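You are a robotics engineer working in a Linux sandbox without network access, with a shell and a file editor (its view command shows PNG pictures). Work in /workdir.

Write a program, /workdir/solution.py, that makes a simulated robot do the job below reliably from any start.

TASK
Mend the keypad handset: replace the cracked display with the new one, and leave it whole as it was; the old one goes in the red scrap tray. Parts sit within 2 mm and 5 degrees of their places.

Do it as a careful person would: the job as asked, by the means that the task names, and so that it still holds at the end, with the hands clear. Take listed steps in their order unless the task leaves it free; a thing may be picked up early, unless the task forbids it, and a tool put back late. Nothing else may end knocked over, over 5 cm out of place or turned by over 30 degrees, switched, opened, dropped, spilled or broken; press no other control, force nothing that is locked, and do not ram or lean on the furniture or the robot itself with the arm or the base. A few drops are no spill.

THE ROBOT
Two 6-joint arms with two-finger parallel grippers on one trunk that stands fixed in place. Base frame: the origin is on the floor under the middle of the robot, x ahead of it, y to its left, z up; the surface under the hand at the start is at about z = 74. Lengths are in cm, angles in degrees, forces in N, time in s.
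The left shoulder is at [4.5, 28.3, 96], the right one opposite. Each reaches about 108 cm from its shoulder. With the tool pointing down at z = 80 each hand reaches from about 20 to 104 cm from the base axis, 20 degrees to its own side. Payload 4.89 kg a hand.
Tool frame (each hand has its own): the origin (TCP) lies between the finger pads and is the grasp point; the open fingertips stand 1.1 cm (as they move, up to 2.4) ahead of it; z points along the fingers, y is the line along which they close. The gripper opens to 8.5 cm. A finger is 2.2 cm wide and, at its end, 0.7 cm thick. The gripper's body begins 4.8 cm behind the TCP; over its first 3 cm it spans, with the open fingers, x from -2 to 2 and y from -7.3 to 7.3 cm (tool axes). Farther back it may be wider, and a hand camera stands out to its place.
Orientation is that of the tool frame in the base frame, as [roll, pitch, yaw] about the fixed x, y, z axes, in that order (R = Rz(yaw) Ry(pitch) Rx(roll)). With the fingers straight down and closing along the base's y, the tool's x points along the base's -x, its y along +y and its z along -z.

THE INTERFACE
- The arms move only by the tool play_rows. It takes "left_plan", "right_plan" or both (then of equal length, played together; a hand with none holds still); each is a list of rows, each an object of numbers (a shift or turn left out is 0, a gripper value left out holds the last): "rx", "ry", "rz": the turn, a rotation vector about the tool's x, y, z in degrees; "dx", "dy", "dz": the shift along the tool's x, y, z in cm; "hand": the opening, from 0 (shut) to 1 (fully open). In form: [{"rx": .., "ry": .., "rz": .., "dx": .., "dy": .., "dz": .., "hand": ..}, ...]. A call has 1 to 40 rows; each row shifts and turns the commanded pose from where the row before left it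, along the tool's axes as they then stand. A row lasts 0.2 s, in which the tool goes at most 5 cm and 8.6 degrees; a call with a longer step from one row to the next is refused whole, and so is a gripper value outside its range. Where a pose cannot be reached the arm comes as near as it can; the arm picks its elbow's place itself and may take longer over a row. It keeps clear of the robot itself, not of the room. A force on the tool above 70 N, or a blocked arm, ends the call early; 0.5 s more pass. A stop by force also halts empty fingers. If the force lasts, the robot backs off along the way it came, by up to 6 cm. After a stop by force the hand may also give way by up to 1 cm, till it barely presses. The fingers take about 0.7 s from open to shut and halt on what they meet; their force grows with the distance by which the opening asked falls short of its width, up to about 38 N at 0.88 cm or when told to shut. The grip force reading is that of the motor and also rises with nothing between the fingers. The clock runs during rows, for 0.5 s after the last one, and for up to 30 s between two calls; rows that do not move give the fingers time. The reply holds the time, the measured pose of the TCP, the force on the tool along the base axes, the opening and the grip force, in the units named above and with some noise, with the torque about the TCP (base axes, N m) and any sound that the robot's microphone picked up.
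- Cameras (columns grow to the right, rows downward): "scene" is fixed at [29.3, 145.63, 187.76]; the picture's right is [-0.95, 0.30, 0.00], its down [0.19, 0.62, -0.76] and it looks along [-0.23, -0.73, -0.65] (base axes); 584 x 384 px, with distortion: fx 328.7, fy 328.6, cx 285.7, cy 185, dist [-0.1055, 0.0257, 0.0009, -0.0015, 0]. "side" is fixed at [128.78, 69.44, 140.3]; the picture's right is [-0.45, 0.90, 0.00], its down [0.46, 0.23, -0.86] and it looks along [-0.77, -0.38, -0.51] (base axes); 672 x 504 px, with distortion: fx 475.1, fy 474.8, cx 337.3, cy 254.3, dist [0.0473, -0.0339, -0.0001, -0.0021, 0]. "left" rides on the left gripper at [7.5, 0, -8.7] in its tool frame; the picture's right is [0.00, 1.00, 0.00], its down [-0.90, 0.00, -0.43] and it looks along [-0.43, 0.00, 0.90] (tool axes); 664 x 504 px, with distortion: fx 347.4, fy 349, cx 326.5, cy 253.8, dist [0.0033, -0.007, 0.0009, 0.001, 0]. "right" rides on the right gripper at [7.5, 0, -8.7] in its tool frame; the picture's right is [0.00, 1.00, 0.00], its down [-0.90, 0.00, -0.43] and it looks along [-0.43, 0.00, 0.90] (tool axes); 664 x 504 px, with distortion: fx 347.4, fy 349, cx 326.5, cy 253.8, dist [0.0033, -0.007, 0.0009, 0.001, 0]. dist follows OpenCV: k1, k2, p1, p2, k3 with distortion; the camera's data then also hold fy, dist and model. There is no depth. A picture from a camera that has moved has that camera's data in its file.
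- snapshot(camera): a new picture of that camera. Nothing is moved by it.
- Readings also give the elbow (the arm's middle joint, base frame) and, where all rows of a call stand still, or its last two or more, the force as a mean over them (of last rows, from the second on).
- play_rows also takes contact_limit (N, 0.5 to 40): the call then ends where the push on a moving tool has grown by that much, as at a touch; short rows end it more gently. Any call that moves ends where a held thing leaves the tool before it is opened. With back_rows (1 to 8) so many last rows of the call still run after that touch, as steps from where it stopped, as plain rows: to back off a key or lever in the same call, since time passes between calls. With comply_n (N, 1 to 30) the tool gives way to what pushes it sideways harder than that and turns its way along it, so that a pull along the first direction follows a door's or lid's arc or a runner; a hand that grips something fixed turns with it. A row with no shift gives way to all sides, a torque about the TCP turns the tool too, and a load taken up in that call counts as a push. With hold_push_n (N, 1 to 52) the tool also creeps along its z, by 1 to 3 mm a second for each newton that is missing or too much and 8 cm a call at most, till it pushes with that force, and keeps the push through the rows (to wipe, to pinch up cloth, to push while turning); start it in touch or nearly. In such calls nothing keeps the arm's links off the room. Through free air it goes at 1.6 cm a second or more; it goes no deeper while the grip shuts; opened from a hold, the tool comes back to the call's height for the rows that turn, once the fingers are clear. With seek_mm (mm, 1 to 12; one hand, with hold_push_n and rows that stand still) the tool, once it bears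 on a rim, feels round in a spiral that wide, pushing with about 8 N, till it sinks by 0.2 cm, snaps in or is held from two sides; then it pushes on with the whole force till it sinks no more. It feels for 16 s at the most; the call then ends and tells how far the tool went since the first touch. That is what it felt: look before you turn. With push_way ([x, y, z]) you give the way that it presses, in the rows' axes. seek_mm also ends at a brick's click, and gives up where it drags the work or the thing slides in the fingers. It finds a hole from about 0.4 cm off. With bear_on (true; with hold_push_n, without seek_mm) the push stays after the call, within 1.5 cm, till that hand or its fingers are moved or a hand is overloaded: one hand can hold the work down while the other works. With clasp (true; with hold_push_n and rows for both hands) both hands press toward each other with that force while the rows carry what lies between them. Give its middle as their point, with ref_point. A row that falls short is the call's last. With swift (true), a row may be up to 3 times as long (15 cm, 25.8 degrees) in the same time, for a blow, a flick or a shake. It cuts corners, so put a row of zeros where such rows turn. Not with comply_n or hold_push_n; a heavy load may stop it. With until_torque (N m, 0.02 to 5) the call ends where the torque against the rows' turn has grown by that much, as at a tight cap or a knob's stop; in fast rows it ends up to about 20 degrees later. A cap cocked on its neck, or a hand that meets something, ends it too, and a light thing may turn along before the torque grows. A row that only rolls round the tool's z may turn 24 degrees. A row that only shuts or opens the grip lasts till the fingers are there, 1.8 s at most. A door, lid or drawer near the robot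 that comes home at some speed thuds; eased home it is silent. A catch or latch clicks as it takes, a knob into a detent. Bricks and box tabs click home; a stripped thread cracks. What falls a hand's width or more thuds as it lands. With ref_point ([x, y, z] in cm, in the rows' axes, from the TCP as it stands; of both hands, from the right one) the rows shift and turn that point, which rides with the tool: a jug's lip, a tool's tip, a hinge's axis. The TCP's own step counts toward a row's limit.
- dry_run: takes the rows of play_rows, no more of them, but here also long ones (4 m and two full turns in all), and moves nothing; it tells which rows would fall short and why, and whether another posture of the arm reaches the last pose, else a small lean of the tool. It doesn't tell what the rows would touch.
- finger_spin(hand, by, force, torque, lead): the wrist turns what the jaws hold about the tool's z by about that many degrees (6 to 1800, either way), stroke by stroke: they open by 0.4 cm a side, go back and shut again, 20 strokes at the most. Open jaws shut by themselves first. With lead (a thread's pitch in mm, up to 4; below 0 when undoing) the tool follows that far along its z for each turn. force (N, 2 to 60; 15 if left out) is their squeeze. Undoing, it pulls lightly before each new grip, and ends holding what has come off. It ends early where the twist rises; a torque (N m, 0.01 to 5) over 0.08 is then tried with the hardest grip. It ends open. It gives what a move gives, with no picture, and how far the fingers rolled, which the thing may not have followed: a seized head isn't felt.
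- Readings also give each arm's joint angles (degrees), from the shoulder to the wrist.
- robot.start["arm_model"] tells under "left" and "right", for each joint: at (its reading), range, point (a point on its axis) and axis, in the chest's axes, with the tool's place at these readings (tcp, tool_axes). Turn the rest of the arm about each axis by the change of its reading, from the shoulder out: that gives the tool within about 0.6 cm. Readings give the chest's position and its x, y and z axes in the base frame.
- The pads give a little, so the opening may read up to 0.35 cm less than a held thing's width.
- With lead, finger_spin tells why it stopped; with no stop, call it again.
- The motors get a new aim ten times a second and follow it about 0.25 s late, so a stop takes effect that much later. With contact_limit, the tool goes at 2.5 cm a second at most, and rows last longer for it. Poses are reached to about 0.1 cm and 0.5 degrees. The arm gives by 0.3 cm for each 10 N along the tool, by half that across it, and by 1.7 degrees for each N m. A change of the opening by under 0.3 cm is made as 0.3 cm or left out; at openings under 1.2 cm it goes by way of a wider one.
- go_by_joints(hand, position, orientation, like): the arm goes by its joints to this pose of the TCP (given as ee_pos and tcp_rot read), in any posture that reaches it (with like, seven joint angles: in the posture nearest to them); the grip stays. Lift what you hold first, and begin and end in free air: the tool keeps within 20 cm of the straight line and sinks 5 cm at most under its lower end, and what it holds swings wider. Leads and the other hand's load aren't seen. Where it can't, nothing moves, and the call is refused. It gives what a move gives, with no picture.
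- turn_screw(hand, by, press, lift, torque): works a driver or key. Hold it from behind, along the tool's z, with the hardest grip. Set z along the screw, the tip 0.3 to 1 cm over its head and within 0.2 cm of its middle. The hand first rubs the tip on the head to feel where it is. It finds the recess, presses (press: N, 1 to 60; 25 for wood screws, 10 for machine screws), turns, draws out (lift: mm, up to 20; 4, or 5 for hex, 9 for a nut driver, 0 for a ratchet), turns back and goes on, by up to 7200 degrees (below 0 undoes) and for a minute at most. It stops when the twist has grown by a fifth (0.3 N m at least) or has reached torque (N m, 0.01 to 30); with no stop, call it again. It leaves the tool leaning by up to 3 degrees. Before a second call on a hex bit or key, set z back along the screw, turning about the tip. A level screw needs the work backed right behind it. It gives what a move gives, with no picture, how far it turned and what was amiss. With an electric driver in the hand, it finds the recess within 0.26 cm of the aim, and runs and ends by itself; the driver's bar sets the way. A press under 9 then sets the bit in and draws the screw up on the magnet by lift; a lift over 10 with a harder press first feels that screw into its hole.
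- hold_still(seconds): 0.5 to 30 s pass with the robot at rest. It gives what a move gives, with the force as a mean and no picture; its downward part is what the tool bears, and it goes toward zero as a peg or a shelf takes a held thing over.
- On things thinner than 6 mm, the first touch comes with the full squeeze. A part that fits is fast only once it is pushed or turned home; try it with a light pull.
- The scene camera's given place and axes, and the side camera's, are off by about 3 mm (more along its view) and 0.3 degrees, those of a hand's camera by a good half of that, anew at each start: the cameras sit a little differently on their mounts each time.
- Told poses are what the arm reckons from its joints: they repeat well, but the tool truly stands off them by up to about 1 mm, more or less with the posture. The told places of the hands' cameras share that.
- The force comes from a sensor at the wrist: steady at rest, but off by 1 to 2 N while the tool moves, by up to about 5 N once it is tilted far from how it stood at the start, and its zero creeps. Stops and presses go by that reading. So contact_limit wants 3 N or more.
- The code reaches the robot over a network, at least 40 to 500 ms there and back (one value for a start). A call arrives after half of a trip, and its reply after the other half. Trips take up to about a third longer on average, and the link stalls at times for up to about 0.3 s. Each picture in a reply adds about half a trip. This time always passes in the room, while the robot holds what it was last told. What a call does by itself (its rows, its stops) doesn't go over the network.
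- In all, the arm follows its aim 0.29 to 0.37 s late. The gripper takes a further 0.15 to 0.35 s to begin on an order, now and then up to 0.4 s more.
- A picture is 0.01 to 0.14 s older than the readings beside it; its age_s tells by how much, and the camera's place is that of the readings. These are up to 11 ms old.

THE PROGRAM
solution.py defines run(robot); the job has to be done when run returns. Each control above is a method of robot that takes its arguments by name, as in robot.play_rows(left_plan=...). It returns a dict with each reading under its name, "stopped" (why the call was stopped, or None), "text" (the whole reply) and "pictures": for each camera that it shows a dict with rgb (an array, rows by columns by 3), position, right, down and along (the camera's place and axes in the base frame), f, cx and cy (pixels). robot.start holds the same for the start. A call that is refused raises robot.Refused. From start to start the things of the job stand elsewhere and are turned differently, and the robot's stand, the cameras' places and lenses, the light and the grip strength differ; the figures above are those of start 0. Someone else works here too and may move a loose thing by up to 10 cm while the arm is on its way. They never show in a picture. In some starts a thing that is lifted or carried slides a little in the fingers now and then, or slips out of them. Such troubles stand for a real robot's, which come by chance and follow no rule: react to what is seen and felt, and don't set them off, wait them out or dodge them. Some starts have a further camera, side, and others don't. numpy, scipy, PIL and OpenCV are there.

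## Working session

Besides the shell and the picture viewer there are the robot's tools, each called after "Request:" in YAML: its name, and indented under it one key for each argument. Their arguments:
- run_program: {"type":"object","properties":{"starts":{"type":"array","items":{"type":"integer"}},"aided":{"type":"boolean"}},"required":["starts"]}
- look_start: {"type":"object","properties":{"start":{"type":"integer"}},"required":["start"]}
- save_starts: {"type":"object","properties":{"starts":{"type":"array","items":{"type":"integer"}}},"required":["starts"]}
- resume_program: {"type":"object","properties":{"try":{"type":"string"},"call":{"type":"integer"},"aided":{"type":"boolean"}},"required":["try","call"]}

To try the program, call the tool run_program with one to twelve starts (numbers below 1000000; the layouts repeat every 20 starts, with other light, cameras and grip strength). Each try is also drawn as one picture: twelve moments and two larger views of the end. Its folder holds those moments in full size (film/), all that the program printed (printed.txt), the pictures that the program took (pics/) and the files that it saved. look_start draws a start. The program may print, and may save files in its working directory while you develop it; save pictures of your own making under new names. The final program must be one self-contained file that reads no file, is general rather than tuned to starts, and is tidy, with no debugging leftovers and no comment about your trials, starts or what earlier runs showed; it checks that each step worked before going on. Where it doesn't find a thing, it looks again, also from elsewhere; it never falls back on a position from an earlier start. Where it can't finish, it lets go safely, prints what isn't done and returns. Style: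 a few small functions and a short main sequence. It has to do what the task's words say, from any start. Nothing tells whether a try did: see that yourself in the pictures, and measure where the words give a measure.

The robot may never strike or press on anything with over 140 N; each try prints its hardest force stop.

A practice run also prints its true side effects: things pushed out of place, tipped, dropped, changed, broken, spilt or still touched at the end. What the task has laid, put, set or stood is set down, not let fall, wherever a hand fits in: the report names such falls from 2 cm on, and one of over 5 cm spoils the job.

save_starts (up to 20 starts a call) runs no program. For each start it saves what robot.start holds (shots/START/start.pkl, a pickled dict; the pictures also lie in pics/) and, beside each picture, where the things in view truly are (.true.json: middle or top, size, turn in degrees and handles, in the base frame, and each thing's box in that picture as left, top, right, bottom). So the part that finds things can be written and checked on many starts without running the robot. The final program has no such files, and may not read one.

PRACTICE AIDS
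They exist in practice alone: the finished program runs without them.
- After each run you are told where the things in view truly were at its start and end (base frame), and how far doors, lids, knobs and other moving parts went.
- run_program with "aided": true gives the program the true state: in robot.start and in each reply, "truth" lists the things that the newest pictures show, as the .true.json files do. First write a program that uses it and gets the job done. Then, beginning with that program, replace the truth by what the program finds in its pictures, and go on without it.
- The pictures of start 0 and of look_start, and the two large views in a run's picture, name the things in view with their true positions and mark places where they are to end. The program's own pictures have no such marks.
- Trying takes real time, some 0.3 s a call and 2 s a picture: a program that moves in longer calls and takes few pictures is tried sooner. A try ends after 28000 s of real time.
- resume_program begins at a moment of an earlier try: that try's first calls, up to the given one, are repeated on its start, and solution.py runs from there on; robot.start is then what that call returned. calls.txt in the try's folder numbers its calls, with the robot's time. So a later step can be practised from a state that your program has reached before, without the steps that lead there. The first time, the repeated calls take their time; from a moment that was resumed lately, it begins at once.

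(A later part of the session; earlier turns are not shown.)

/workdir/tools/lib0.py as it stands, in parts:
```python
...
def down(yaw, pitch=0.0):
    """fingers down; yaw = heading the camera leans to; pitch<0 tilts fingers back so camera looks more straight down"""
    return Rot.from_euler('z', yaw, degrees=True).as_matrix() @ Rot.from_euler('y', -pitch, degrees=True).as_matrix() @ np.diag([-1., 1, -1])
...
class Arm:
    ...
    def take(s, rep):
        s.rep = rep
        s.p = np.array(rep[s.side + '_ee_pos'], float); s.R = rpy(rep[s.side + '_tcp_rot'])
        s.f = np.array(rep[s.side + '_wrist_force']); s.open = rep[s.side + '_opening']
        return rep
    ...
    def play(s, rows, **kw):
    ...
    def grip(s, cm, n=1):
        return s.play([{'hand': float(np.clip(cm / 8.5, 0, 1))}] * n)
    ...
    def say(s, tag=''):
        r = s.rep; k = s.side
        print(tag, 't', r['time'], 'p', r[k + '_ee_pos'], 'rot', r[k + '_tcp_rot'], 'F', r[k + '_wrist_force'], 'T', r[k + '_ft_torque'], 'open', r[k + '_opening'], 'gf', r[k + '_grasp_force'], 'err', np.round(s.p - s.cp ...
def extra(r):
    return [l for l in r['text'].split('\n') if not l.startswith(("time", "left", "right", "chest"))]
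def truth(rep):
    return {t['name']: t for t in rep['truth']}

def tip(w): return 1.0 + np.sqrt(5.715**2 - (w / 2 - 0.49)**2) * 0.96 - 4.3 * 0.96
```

View /workdir/out/a.png

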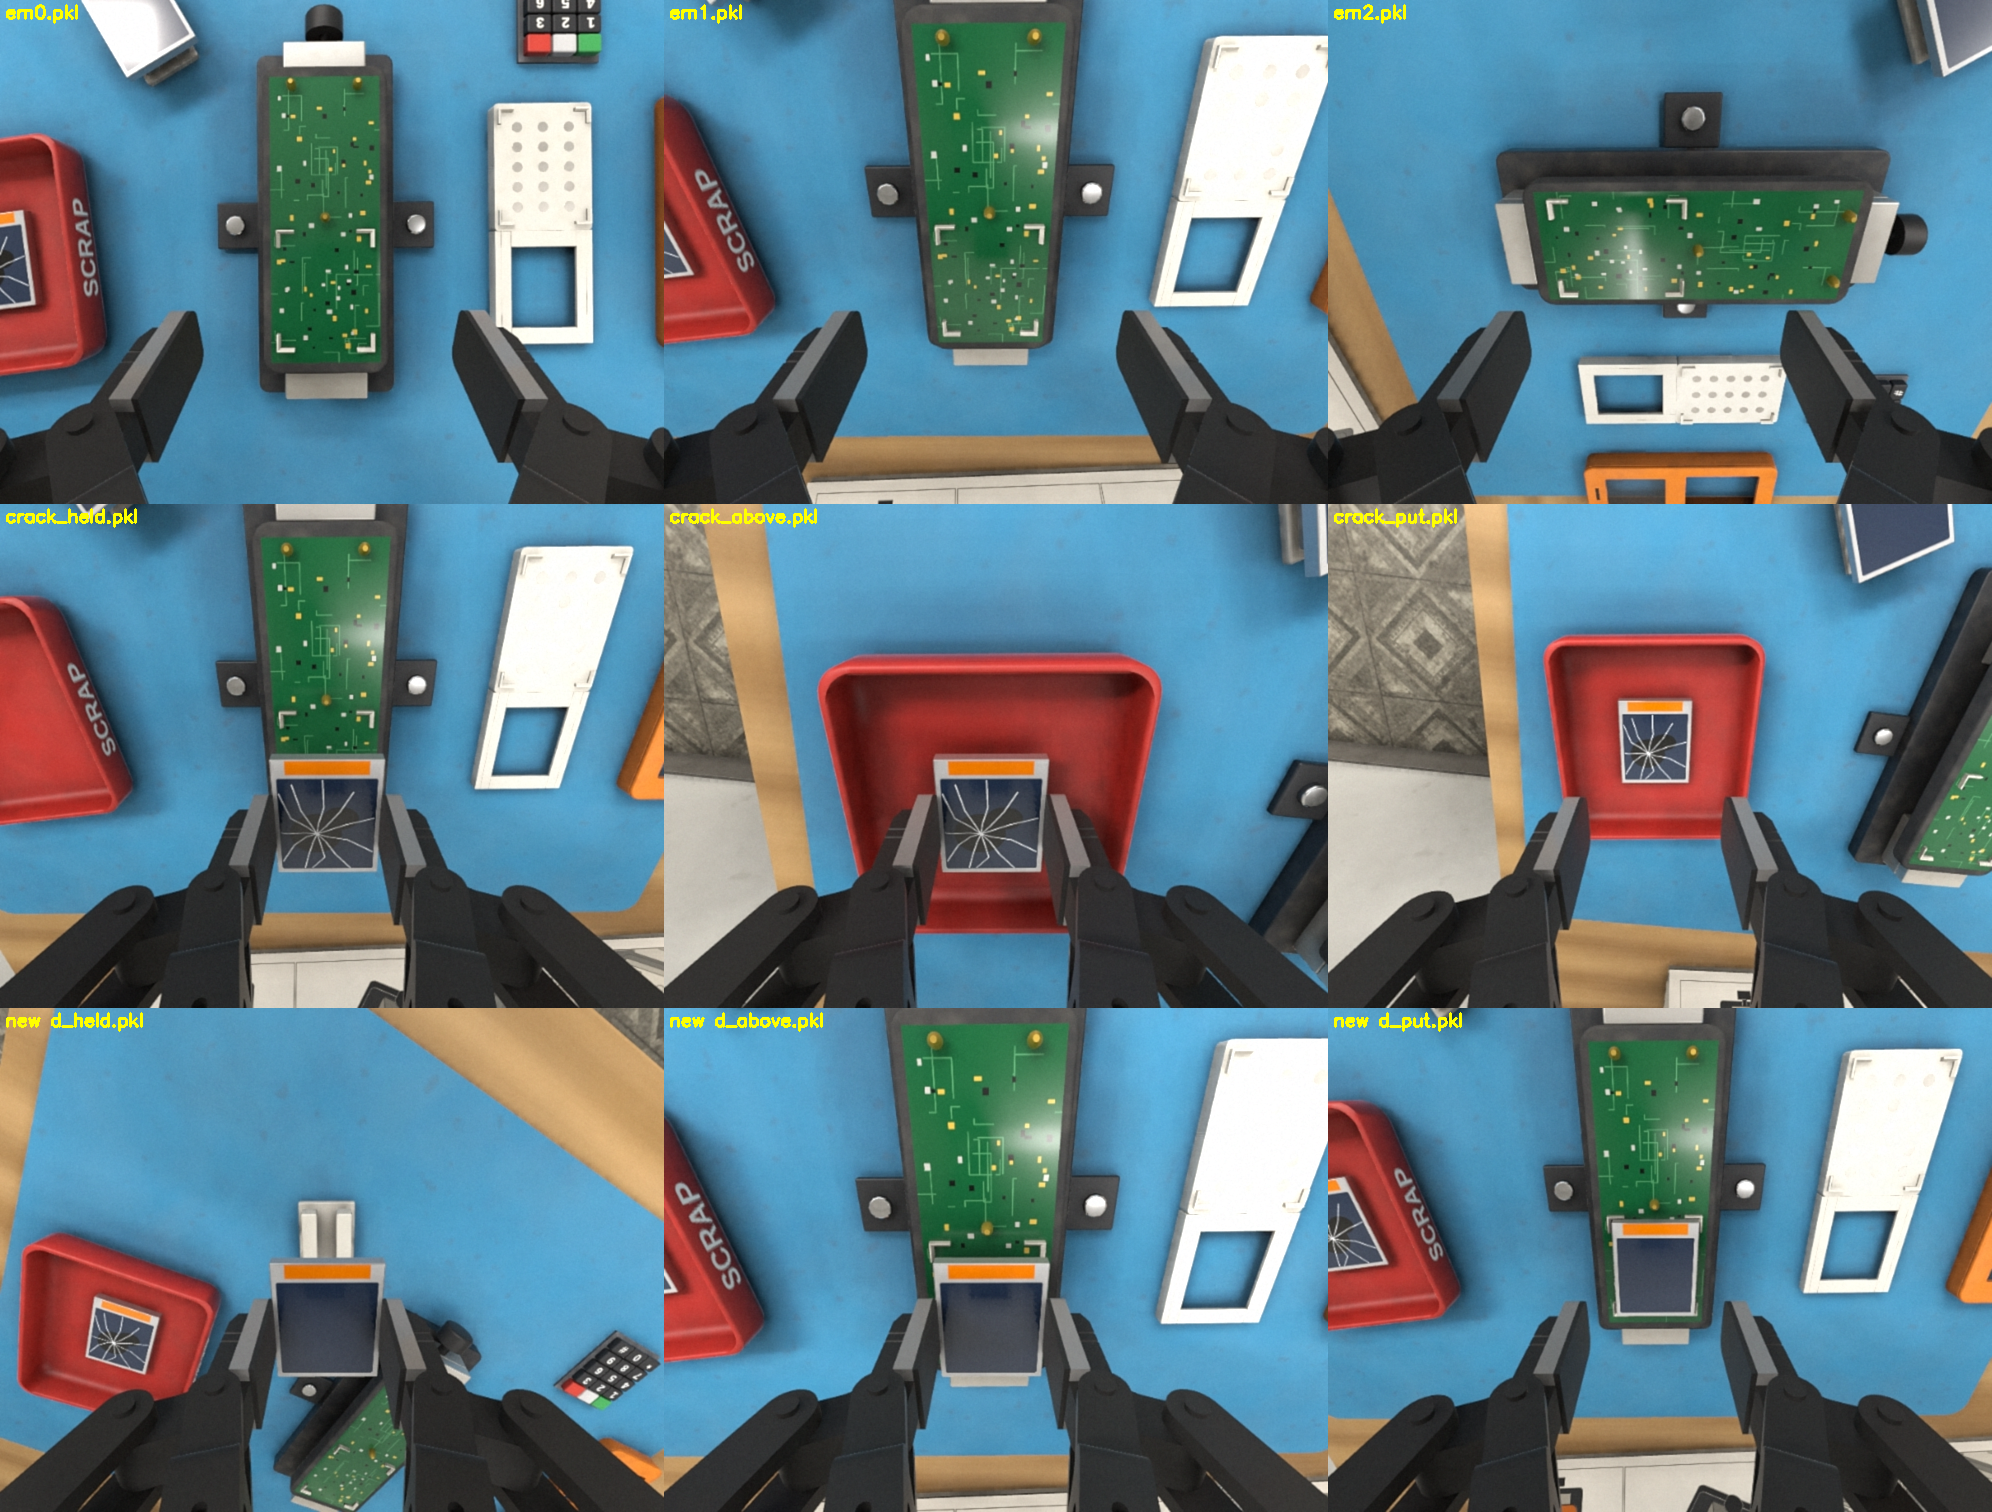

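View /workdir/out/b.png

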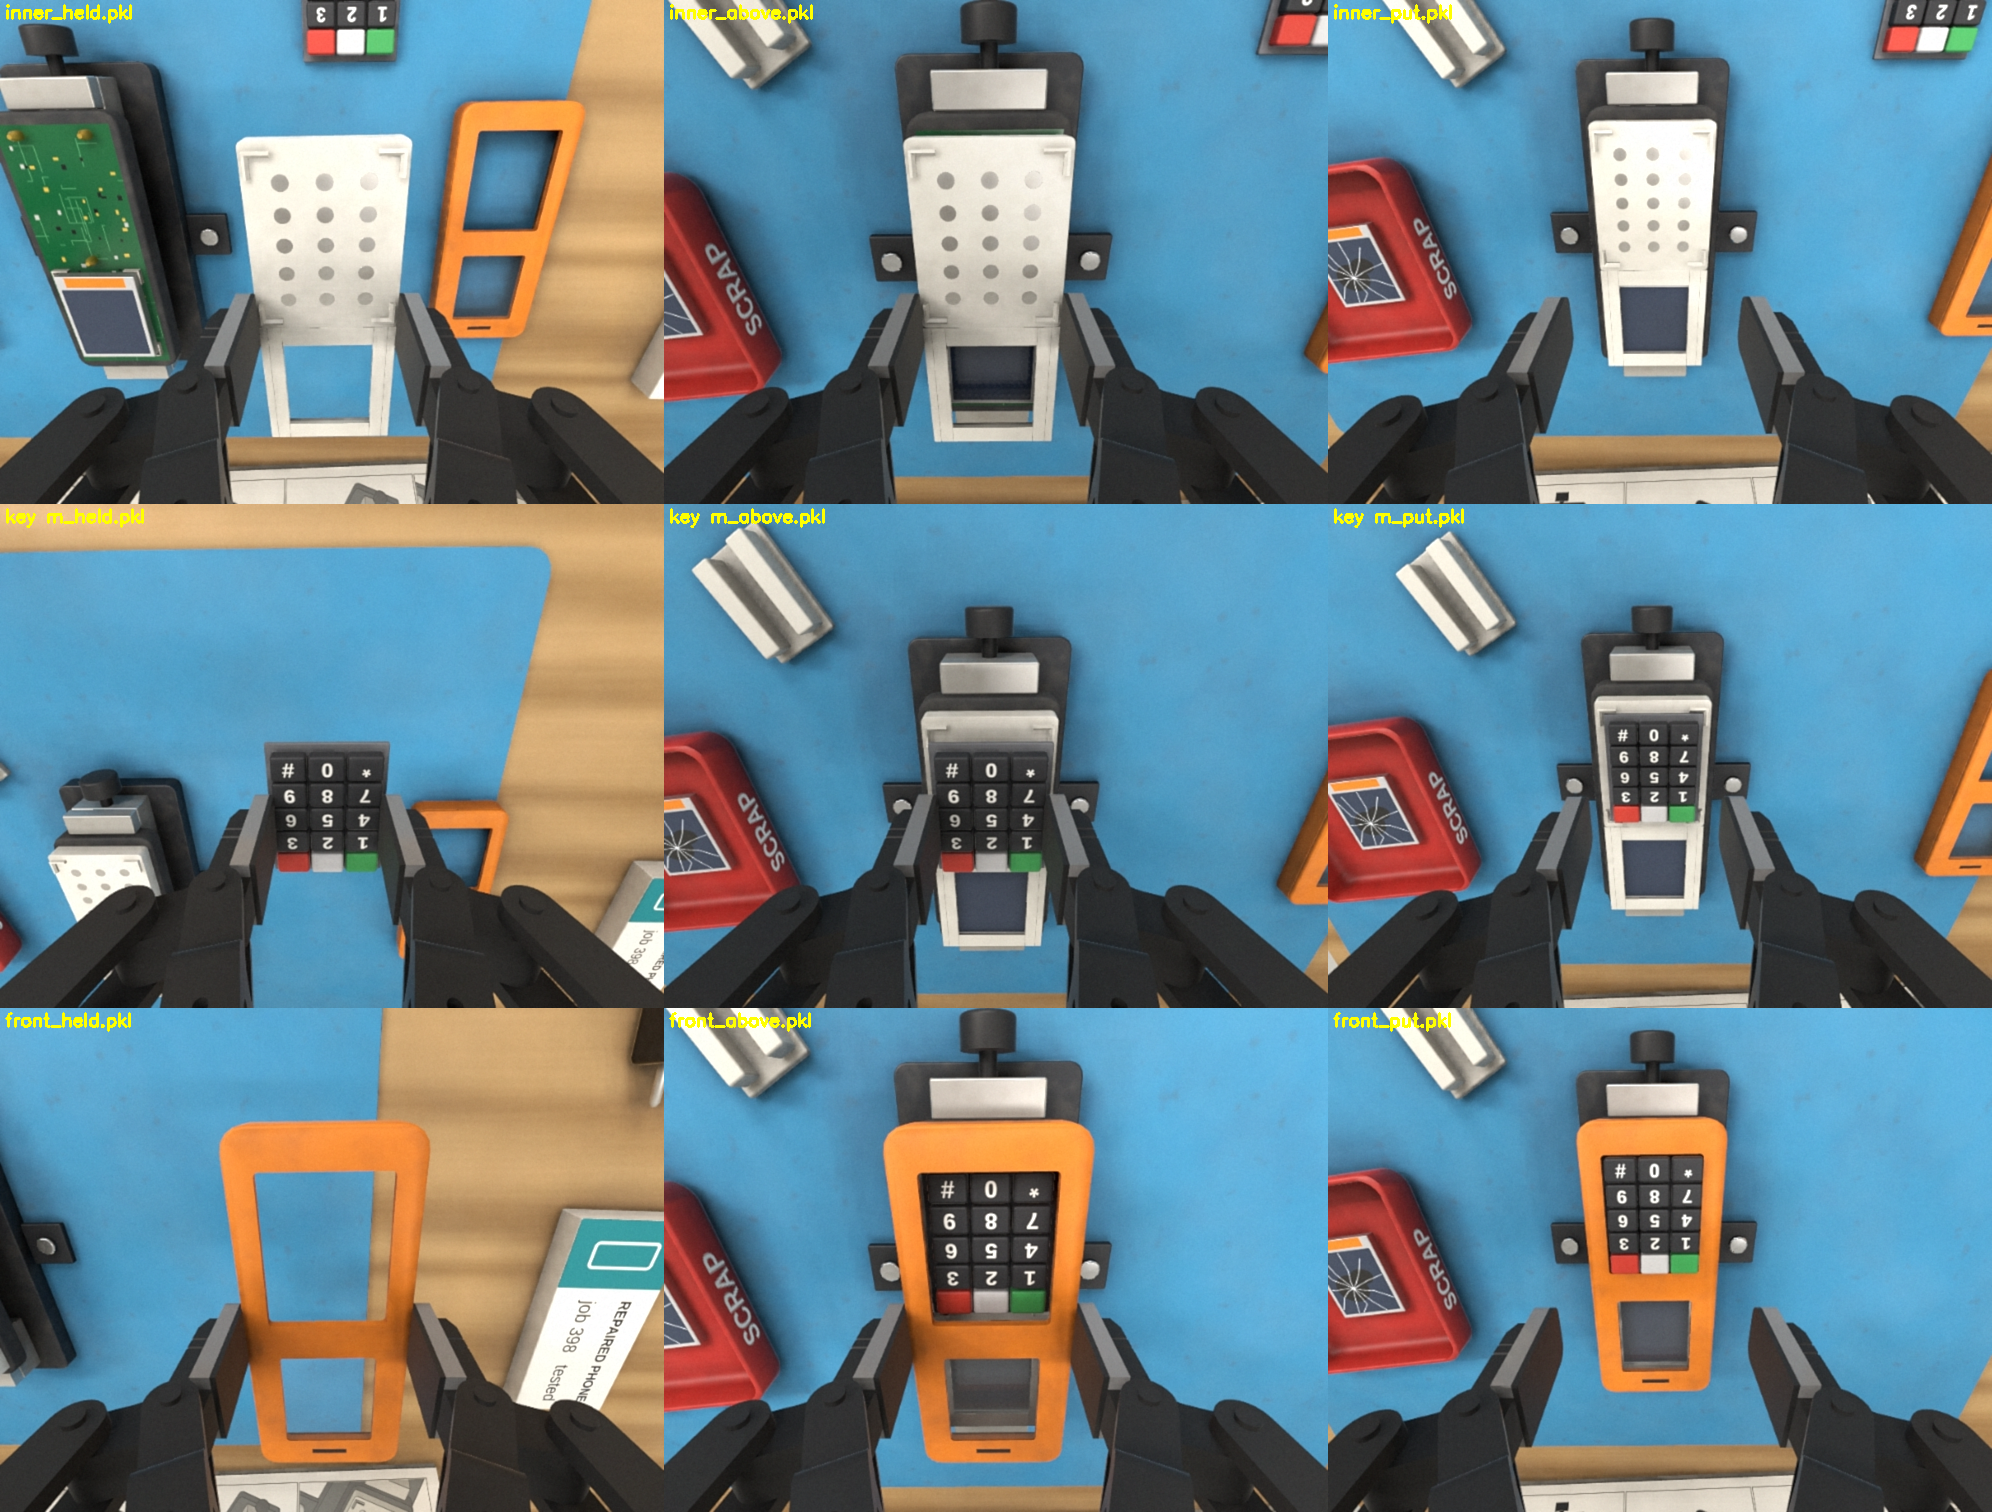

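```bash
cd /workdir; df -h . | tail -1; python3 - <<'E'
import pickle,numpy as np
from scipy.spatial.transform import Rotation as Rot
for s in range(10):
    st=pickle.load(open(f'shots/{s}/start.pkl','rb'))
    for k in ('left','right'):
        p=st['pictures'][k]; R=Rot.from_euler('xyz',st[k+'_tcp_rot'],degrees=True).as_matrix()
        print(s,k,np.round(R.T@(p['position']-st[k+'_ee_pos']),2),np.round(R.T@p['along'],3),p['rgb'].shape,p['f'],p['fy'],p['cx'],p['cy'],p['dist'],p['model'])
E
cat > tools/e6.py <<'E'
def run(robot):
    L = Arm(robot, 'left'); Rr = Arm(robot, 'right')
    log = []
    known = dict(truth(robot.start))
    def snap(tag):
        rep = robot.snapshot(camera='left'); L.take(rep); pic = dict(rep['pictures']['left'])
        pic['rgb'] = cv2.imencode('.png', pic['rgb'])[1]
        for n, t in truth(rep).items():
            if 'centre' in t and 'yaw' in t and n in known and (np.abs(np.subtract(t['centre'], known[n]['centre'])).max() > 0.11 or abs(t['yaw'] - known[n]['yaw']) > 1.1 or t['tilt'] != known[n]['tilt']):
                print('   [%s] %s %s yaw %s tilt %s' % (tag, n, t['centre'], t['yaw'], t['tilt']), 'rel tool', np.round(L.R.T @ (t['centre'] - L.p), 2))
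            known[n] = t
        log.append(dict(tag=tag, pic=pic, p=L.p, R=L.R, open=L.open, truth=truth(rep))); pickle.dump(log, open('log.pkl', 'wb'))
    Rr.go(Rr.p + [0, 0, 8]); Rr.go([35, -45, 112])
    L.go(L.p + [0, 0, 8]); L.go([50, 3, 106], down(0, -20)); snap('survey')
    ph = np.array(known['phone body']['centre']); py = known['phone body']['yaw'] + 90
    fw = np.array([np.cos(np.radians(py)), np.sin(np.radians(py)), 0]); lt = np.array([-fw[1], fw[0], 0])
    R = down(py)
    def at(f, l, z): return ph * [1, 1, 0] + fw * f + lt * l + [0, 0, z]
    L.go(at(-3, 0, 99), down(py, -15)); snap('survey2')
    L.go(at(-3, 13, 86), down(py)); snap('fingers')
    SPEC = {'front cover': (5.6, 0.35, 1.2), 'key mat': (3.7, 0.22, 0.7), 'inner frame': (4.9, 0.25, 0.9), 'cracked display': (3.8, 0.12, 0.5), 'new display': (3.8, 0.12, 0.5)}
    def pose(n):
        t = known[n]; w, g, h = SPEC[n]
        return np.array([t['centre'][0], t['centre'][1], t['foot_top_z'][0] + g + tip(w)]), down(t['yaw'] + 90)
    class Lost(Exception): pass
    def go(*a, **k):
        L.go(*a, **k)
        if L.rep['stopped'] and 'changed by' not in L.rep['stopped']:
            print(L.rep['stopped']); L.say('LOST'); raise Lost
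    def pick(n):
        w = SPEC[n][0]
        for i in range(4):
            p, R = pose(n)
            go([L.cp[0], L.cp[1], max(L.cp[2], 84)]); go([p[0], p[1], 84], R, hand=(w + 1.2) / 8.5); snap('hover ' + n)
            if np.linalg.norm(pose(n)[0] - p) > 0.2: continue
            go(p + [0, 0, 1.0], R); go(p, R, step=0.3, contact_limit=3); snap('around ' + n)
            if np.linalg.norm(pose(n)[0] - p) > 0.2: continue
            break
        L.grip(w - 0.9); L.say('grip ' + n)
        go(p + [0, 0, 1.6], step=0.2); print(extra(L.rep))
        go([p[0], p[1], 82.2], step=1); snap('held ' + n)
    def put(n, p, R, push=4):
        w = SPEC[n][0]
        go([p[0], p[1], 82.2], R, step=2.5); snap('carried ' + n)
        t = known[n]; off = np.array(t['centre']) - L.p; p = p - off * [1, 1, 0]
        go(p + [0, 0, 0.8], R, step=2)
        go(p - [0, 0, 0.6], R, step=0.1, contact_limit=3); print('   height over plan %.2f' % (L.p[2] - p[2]))
        if push:
            for i in range(push):
                L.play([{'dz': 0.2}])
                if 'snap' in L.rep['text']: L.say('snapped'); break
            L.say('pushed'); print('   height over plan %.2f' % (L.p[2] - p[2]))
            L.go(L.p)
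        L.grip(w + 1); go([p[0], p[1], 84]); snap('put ' + n)
    def move(n, where, push=0):
        for i in range(3):
            try:
                pick(n); p, R = where(); put(n, p, R, push); return
            except Lost:
                L.play([{}] * 3); snap('lost ' + n); L.grip(7); L.go([L.cp[0], L.cp[1], 90]); snap('lost2 ' + n)
    seat = {n: pose(n) for n in SPEC}
    def spot(n, f, l): return lambda: (at(f, l, 74.2 + SPEC[n][1] + tip(SPEC[n][0])), R)
    move('front cover', spot('front cover', 0, 17.5))
    move('key mat', spot('key mat', -13, 11))
    move('inner frame', spot('inner frame', 0, 10))
    move('cracked display', lambda: (np.array(known['keypad scrap']['top']) + [0, 0, 0.12 + tip(3.8)], R))
    move('new display', lambda: seat['cracked display'], 2)
    move('inner frame', lambda: seat['inner frame'], 1)
    move('key mat', lambda: seat['key mat'], 1)
    move('front cover', lambda: seat['front cover'], 11)
E
cat tools/lib0.py tools/e6.py > solution.py
```

```text
/dev/vda        252G  1.6G   80G   2% /
0 left [ 7.53  0.01 -8.73] [-0.431  0.     0.902] (504, 664, 3) 347.4 349.0 326.5 253.8 [ 0.0033 -0.007   0.0009  0.001   0.    ] radial
0 right [ 7.53  0.11 -8.77] [-0.432  0.001  0.902] (504, 664, 3) 347.4 349.0 326.5 253.8 [ 0.0033 -0.007   0.0009  0.001   0.    ] radial
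1 left [ 7.52 -0.01 -8.75] [-0.431  0.001  0.902] (504, 664, 3) 347.4 349.0 326.5 253.8 [ 0.0033 -0.007   0.0009  0.001   0.    ] radial
1 right [ 7.43 -0.15 -8.76] [-0.431  0.002  0.902] (504, 664, 3) 347.4 349.0 326.5 253.8 [ 0.0033 -0.007   0.0009  0.001   0.    ] radial
2 left [ 7.49  0.08 -8.74] [-0.429 -0.001  0.903] (504, 664, 3) 347.4 349.0 326.5 253.8 [ 0.0033 -0.007   0.0009  0.001   0.    ] radial
2 right [ 7.51  0.13 -8.75] [-0.428 -0.001  0.904] (504, 664, 3) 347.4 349.0 326.5 253.8 [ 0.0033 -0.007   0.0009  0.001   0.    ] radial
3 left [ 7.47 -0.01 -8.73] [-0.431 -0.     0.902] (504, 664, 3) 347.4 349.0 326.5 253.8 [ 0.0033 -0.007   0.0009  0.001   0.    ] radial
3 right [ 7.42 -0.04 -8.75] [-0.431  0.001  0.903] (504, 664, 3) 347.4 349.0 326.5 253.8 [ 0.0033 -0.007   0.0009  0.001   0.    ] radial
4 left [ 7.5   0.03 -8.76] [-0.431 -0.001  0.902] (504, 664, 3) 347.4 349.0 326.5 253.8 [ 0.0033 -0.007   0.0009  0.001   0.    ] radial
4 right [ 7.5   0.1  -8.77] [-0.431 -0.001  0.903] (504, 664, 3) 347.4 349.0 326.5 253.8 [ 0.0033 -0.007   0.0009  0.001   0.    ] radial
5 left [ 7.5  -0.04 -8.76] [-0.43  -0.001  0.903] (504, 664, 3) 347.4 349.0 326.5 253.8 [ 0.0033 -0.007   0.0009  0.001   0.    ] radial
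5 right [ 7.44 -0.07 -8.73] [-0.43  -0.     0.903] (504, 664, 3) 347.4 349.0 326.5 253.8 [ 0.0033 -0.007   0.0009  0.001   0.    ] radial
6 left [ 7.54  0.02 -8.73] [-0.43   0.001  0.903] (504, 664, 3) 347.4 349.0 326.5 253.8 [ 0.0033 -0.007   0.0009  0.001   0.    ] radial
6 right [ 7.6  -0.01 -8.75] [-0.43   0.001  0.903] (504, 664, 3) 347.4 349.0 326.5 253.8 [ 0.0033 -0.007   0.0009  0.001   0.    ] radial
7 left [ 7.55  0.03 -8.75] [-0.43  -0.     0.903] (504, 664, 3) 347.4 349.0 326.5 253.8 [ 0.0033 -0.007   0.0009  0.001   0.    ] radial
7 right [ 7.59  0.11 -8.77] [-0.431  0.     0.902] (504, 664, 3) 347.4 349.0 326.5 253.8 [ 0.0033 -0.007   0.0009  0.001   0.    ] radial
8 left [ 7.52 -0.03 -8.76] [-0.428 -0.001  0.904] (504, 664, 3) 347.4 349.0 326.5 253.8 [ 0.0033 -0.007   0.0009  0.001   0.    ] radial
8 right [ 7.59 -0.12 -8.74] [-0.428 -0.     0.904] (504, 664, 3) 347.4 349.0 326.5 253.8 [ 0.0033 -0.007   0.0009  0.001   0.    ] radial
9 left [ 7.52 -0.02 -8.75] [-0.43  -0.001  0.903] (504, 664, 3) 347.4 349.0 326.5 253.8 [ 0.0033 -0.007   0.0009  0.001   0.    ] radial
9 right [ 7.47 -0.1  -8.77] [-0.43  -0.001  0.903] (504, 664, 3) 347.4 349.0 326.5 253.8 [ 0.0033 -0.007   0.0009  0.001   0.    ] radial
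```

Request:
run_program:
  starts: [1,2,3,7]
  aided: true

```text
start 1: the program crashed; ended at 8 s after 5 calls; force stops 0; side effects: none; picture: runs/007_start1/film.png
truly, at the start (base frame, cm): new display middle [44.3, 4.2, 75.8], turned -160.0 degrees; inner frame middle [56.7, 0.5, 78.1], turned -135.0 degrees; key mat middle [54.7, 2.5, 78.7], turned -135.0 degrees; phone body middle [56.8, 0.5, 77.4], turned -135.0 degrees; front cover middle [56.8, 0.5, 78.2], turned -135.0 degrees; cracked display middle [58.9, -1.6, 77.9], turned -135.0 degrees; keypad scrap top [43.3, -13.9, 74.6], turned 46.0 degrees; leaflet middle [83.9, -13.8, 87.3], turned -141.0 degrees; display rest middle [44.3, 4.2, 74.9], turned -160.0 degrees; red scrap tray middle [43.3, -13.9, 75.3], turned 46.0 degrees; black charger middle [74.8, 32.8, 75.0], turned -40.0 degrees
truly, at the end (base frame, cm): new display middle [44.3, 4.2, 75.8], turned -160.0 degrees; inner frame middle [56.7, 0.5, 78.1], turned -135.0 degrees; key mat middle [54.7, 2.5, 78.7], turned -135.0 degrees; phone body middle [56.8, 0.5, 77.4], turned -135.0 degrees; front cover middle [56.8, 0.5, 78.2], turned -135.0 degrees; cracked display middle [58.9, -1.6, 77.9], turned -135.0 degrees; keypad scrap top [43.3, -13.9, 74.6], turned 46.0 degrees; display rest middle [44.3, 4.2, 74.9], turned -160.0 degrees; red scrap tray middle [43.3, -13.9, 75.3], turned 46.0 degrees; leaflet middle [83.9, -13.8, 87.3], turned -141.0 degrees
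Traceback (most recent call last):
  File "solution.py", line 72, in run
    L.go(L.p + [0, 0, 8]); L.go([50, 3, 106], down(0, -20)); snap('survey')
                                                             ~~~~^^^^^^^^^^
  File "solution.py", line 64, in snap
    rep = robot.snapshot(camera='left'); L.take(rep); pic = dict(rep['pictures']['left'])
                                         ~~~~~~^^^^^
  File "solution.py", line 14, in take
    s.p = np.array(rep[s.side + '_ee_pos'], float); s.R = rpy(rep[s.side + '_tcp_rot'])
                   ~~~^^^^^^^^^^^^^^^^^^^^
KeyError: 'left_ee_pos'

start 2: the program crashed; ended at 8 s after 5 calls; force stops 0; side effects: none; picture: runs/007_start2/film.png
truly, at the start (base frame, cm): new display middle [42.8, 3.6, 75.8], turned -106.0 degrees; inner frame middle [63.8, 7.6, 78.1], turned -135.0 degrees; key mat middle [61.8, 9.6, 78.7], turned -135.0 degrees; phone body middle [63.9, 7.6, 77.4], turned -135.0 degrees; front cover middle [63.9, 7.6, 78.2], turned -135.0 degrees; cracked display middle [66.0, 5.4, 77.9], turned -135.0 degrees; keypad scrap top [60.3, -5.9, 74.6], turned -59.0 degrees; leaflet middle [88.0, -12.7, 87.3], turned -140.0 degrees; red scrap tray middle [60.3, -5.9, 75.3], turned -59.0 degrees; black charger middle [81.9, 39.9, 75.0], turned -40.0 degrees; brown mailer right inner wall middle [90.5, 46.3, 74.1], turned to 0.0 degrees (shut 90.0, open 0.0); boxed phone middle [92.5, 29.1, 74.8], turned -47.0 degrees; brown mailer right wall top middle [93.0, 48.8, 74.1], turned to 0.0 degrees (shut 90.0, open 0.0); display rest middle [42.8, 3.6, 74.9], turned -106.0 degrees; brown mailer right front ear middle [90.4, 58.2, 74.1], turned to -0.0 degrees (shut 90.0, open 0.0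); brown mailer right outer wall middle [95.6, 51.4, 74.1], turned to -0.0 degrees (shut 90.0, open 0.0)
truly, at the end (base frame, cm): new display middle [42.8, 3.6, 75.8], turned -106.0 degrees; inner frame middle [63.8, 7.6, 78.1], turned -135.0 degrees; key mat middle [61.8, 9.6, 78.7], turned -135.0 degrees; phone body middle [63.9, 7.6, 77.4], turned -135.0 degrees; front cover middle [63.9, 7.6, 78.2], turned -135.0 degrees; cracked display middle [66.0, 5.4, 77.9], turned -135.0 degrees; keypad scrap top [60.3, -5.9, 74.6], turned -59.0 degrees; display rest middle [42.8, 3.6, 74.9], turned -106.0 degrees; red scrap tray middle [60.3, -5.9, 75.3], turned -59.0 degrees
truly, parts that move: brown mailer right inner wall turns from 90 (shut) to 0 (open) degrees: 0 at the start, 0 to 0 on the way, 0 at the end; brown mailer right wall top turns from 90 (shut) to 0 (open) degrees: 0 at the start, 0 to 0 on the way, 0 at the end; brown mailer right front ear turns from 90 (shut) to 0 (open) degrees: -0 at the start, -0 to -0 on the way, -0 at the end; brown mailer right outer wall turns from 90 (shut) to 0 (open) degrees: -0 at the start, -0 to -0 on the way, -0 at the end
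Traceback (most recent call last):
  File "solution.py", line 72, in run
    L.go(L.p + [0, 0, 8]); L.go([50, 3, 106], down(0, -20)); snap('survey')
                                                             ~~~~^^^^^^^^^^
  File "solution.py", line 64, in snap
    rep = robot.snapshot(camera='left'); L.take(rep); pic = dict(rep['pictures']['left'])
                                         ~~~~~~^^^^^
  File "solution.py", line 14, in take
    s.p = np.array(rep[s.side + '_ee_pos'], float); s.R = rpy(rep[s.side + '_tcp_rot'])
                   ~~~^^^^^^^^^^^^^^^^^^^^
KeyError: 'left_ee_pos'

start 3: the program crashed; ended at 8 s after 5 calls; force stops 0; side effects: none; picture: runs/007_start3/film.png
truly, at the start (base frame, cm): new display middle [50.4, 5.9, 75.8], turned -169.0 degrees; inner frame middle [63.8, 0.5, 78.1], turned -135.0 degrees; key mat middle [61.8, 2.5, 78.7], turned -135.0 degrees; phone body middle [63.9, 0.5, 77.4], turned -135.0 degrees; front cover middle [63.9, 0.5, 78.2], turned -135.0 degrees; cracked display middle [66.0, -1.6, 77.9], turned -135.0 degrees; keypad scrap top [52.0, -13.5, 74.6], turned -50.0 degrees; leaflet middle [88.4, -18.3, 87.3], turned -134.0 degrees; black charger middle [81.9, 32.8, 75.0], turned -40.0 degrees; display rest middle [50.4, 5.9, 74.9], turned -169.0 degrees; red scrap tray middle [52.0, -13.5, 75.3], turned -50.0 degrees; boxed phone middle [92.5, 22.0, 74.8], turned -47.0 degrees; brown mailer right inner wall middle [90.5, 39.3, 74.1], turned to 0.0 degrees (shut 90.0, open 0.0); brown mailer right wall top middle [93.0, 41.7, 74.1], turned to 0.0 degrees (shut 90.0, open 0.0)
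truly, at the end (base frame, cm): new display middle [50.4, 5.9, 75.8], turned -169.0 degrees; inner frame middle [63.8, 0.5, 78.1], turned -135.0 degrees; key mat middle [61.8, 2.5, 78.7], turned -135.0 degrees; phone body middle [63.9, 0.5, 77.4], turned -135.0 degrees; front cover middle [63.9, 0.5, 78.2], turned -135.0 degrees; cracked display middle [66.0, -1.6, 77.9], turned -135.0 degrees; keypad scrap top [52.0, -13.5, 74.6], turned -50.0 degrees; display rest middle [50.4, 5.9, 74.9], turned -169.0 degrees; red scrap tray middle [52.0, -13.5, 75.3], turned -50.0 degrees
truly, parts that move: brown mailer right inner wall turns from 90 (shut) to 0 (open) degrees: 0 at the start, 0 to 0 on the way, 0 at the end; brown mailer right wall top turns from 90 (shut) to 0 (open) degrees: 0 at the start, 0 to 0 on the way, 0 at the end
Traceback (most recent call last):
  File "solution.py", line 72, in run
    L.go(L.p + [0, 0, 8]); L.go([50, 3, 106], down(0, -20)); snap('survey')
                                                             ~~~~^^^^^^^^^^
  File "solution.py", line 64, in snap
    rep = robot.snapshot(camera='left'); L.take(rep); pic = dict(rep['pictures']['left'])
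                                         ~~~~~~^^^^^
  File "solution.py", line 14, in take
    s.p = np.array(rep[s.side + '_ee_pos'], float); s.R = rpy(rep[s.side + '_tcp_rot'])
                   ~~~^^^^^^^^^^^^^^^^^^^^
KeyError: 'left_ee_pos'

start 7: the program crashed; ended at 7 s after 5 calls; force stops 0; side effects: none; picture: runs/007_start7/film.png
truly, at the start (base frame, cm): new display middle [33.6, -8.2, 75.8], turned -67.0 degrees; inner frame middle [44.7, 10.5, 78.1], turned -90.0 degrees; key mat middle [41.9, 10.5, 78.7], turned -90.0 degrees; phone body middle [44.8, 10.5, 77.4], turned -90.0 degrees; front cover middle [44.8, 10.5, 78.2], turned -90.0 degrees; cracked display middle [47.8, 10.5, 77.9], turned -90.0 degrees; keypad scrap top [52.1, 0.6, 74.6], turned -18.0 degrees; red scrap tray middle [52.1, 0.6, 75.3], turned -18.0 degrees; boxed phone middle [49.8, 46.0, 74.8], turned -2.0 degrees; leaflet middle [75.1, 7.8, 87.3], turned -96.0 degrees; display rest middle [33.6, -8.2, 74.9], turned -67.0 degrees; black charger middle [34.7, 46.1, 75.0], turned 5.0 degrees; brown mailer right lid wing middle [53.4, 65.9, 74.1], turned to 0.0 degrees (shut 90.0, open 0.0); brown mailer right inner wall middle [36.3, 56.8, 74.1], turned to 0.0 degrees (shut 90.0, open 0.0)
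truly, at the end (base frame, cm): new display middle [33.6, -8.2, 75.8], turned -67.0 degrees; inner frame middle [44.7, 10.5, 78.1], turned -90.0 degrees; key mat middle [41.9, 10.5, 78.7], turned -90.0 degrees; phone body middle [44.8, 10.5, 77.4], turned -90.0 degrees; front cover middle [44.8, 10.5, 78.2], turned -90.0 degrees; cracked display middle [47.8, 10.5, 77.9], turned -90.0 degrees; keypad scrap top [52.1, 0.6, 74.6], turned -18.0 degrees; red scrap tray middle [52.1, 0.6, 75.3], turned -18.0 degrees; leaflet middle [75.1, 7.8, 87.3], turned -96.0 degrees; display rest middle [33.6, -8.2, 74.9], turned -67.0 degrees
truly, parts that move: brown mailer right lid wing turns from 90 (shut) to 0 (open) degrees: 0 at the start, 0 to 0 on the way, 0 at the end; brown mailer right inner wall turns from 90 (shut) to 0 (open) degrees: 0 at the start, 0 to 0 on the way, 0 at the end
Traceback (most recent call last):
  File "solution.py", line 72, in run
    L.go(L.p + [0, 0, 8]); L.go([50, 3, 106], down(0, -20)); snap('survey')
                                                             ~~~~^^^^^^^^^^
  File "solution.py", line 64, in snap
    rep = robot.snapshot(camera='left'); L.take(rep); pic = dict(rep['pictures']['left'])
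                                         ~~~~~~^^^^^
  File "solution.py", line 14, in take
    s.p = np.array(rep[s.side + '_ee_pos'], float); s.R = rpy(rep[s.side + '_tcp_rot'])
                   ~~~^^^^^^^^^^^^^^^^^^^^
KeyError: 'left_ee_pos'
```

```bash
cd /workdir; sed -i "s/rep = robot.snapshot(camera='left'); L.take(rep); pic/rep = robot.snapshot(camera='left'); pic/" tools/e6.py; cat tools/lib0.py tools/e6.py > solution.py
```

```text
(no output)
```

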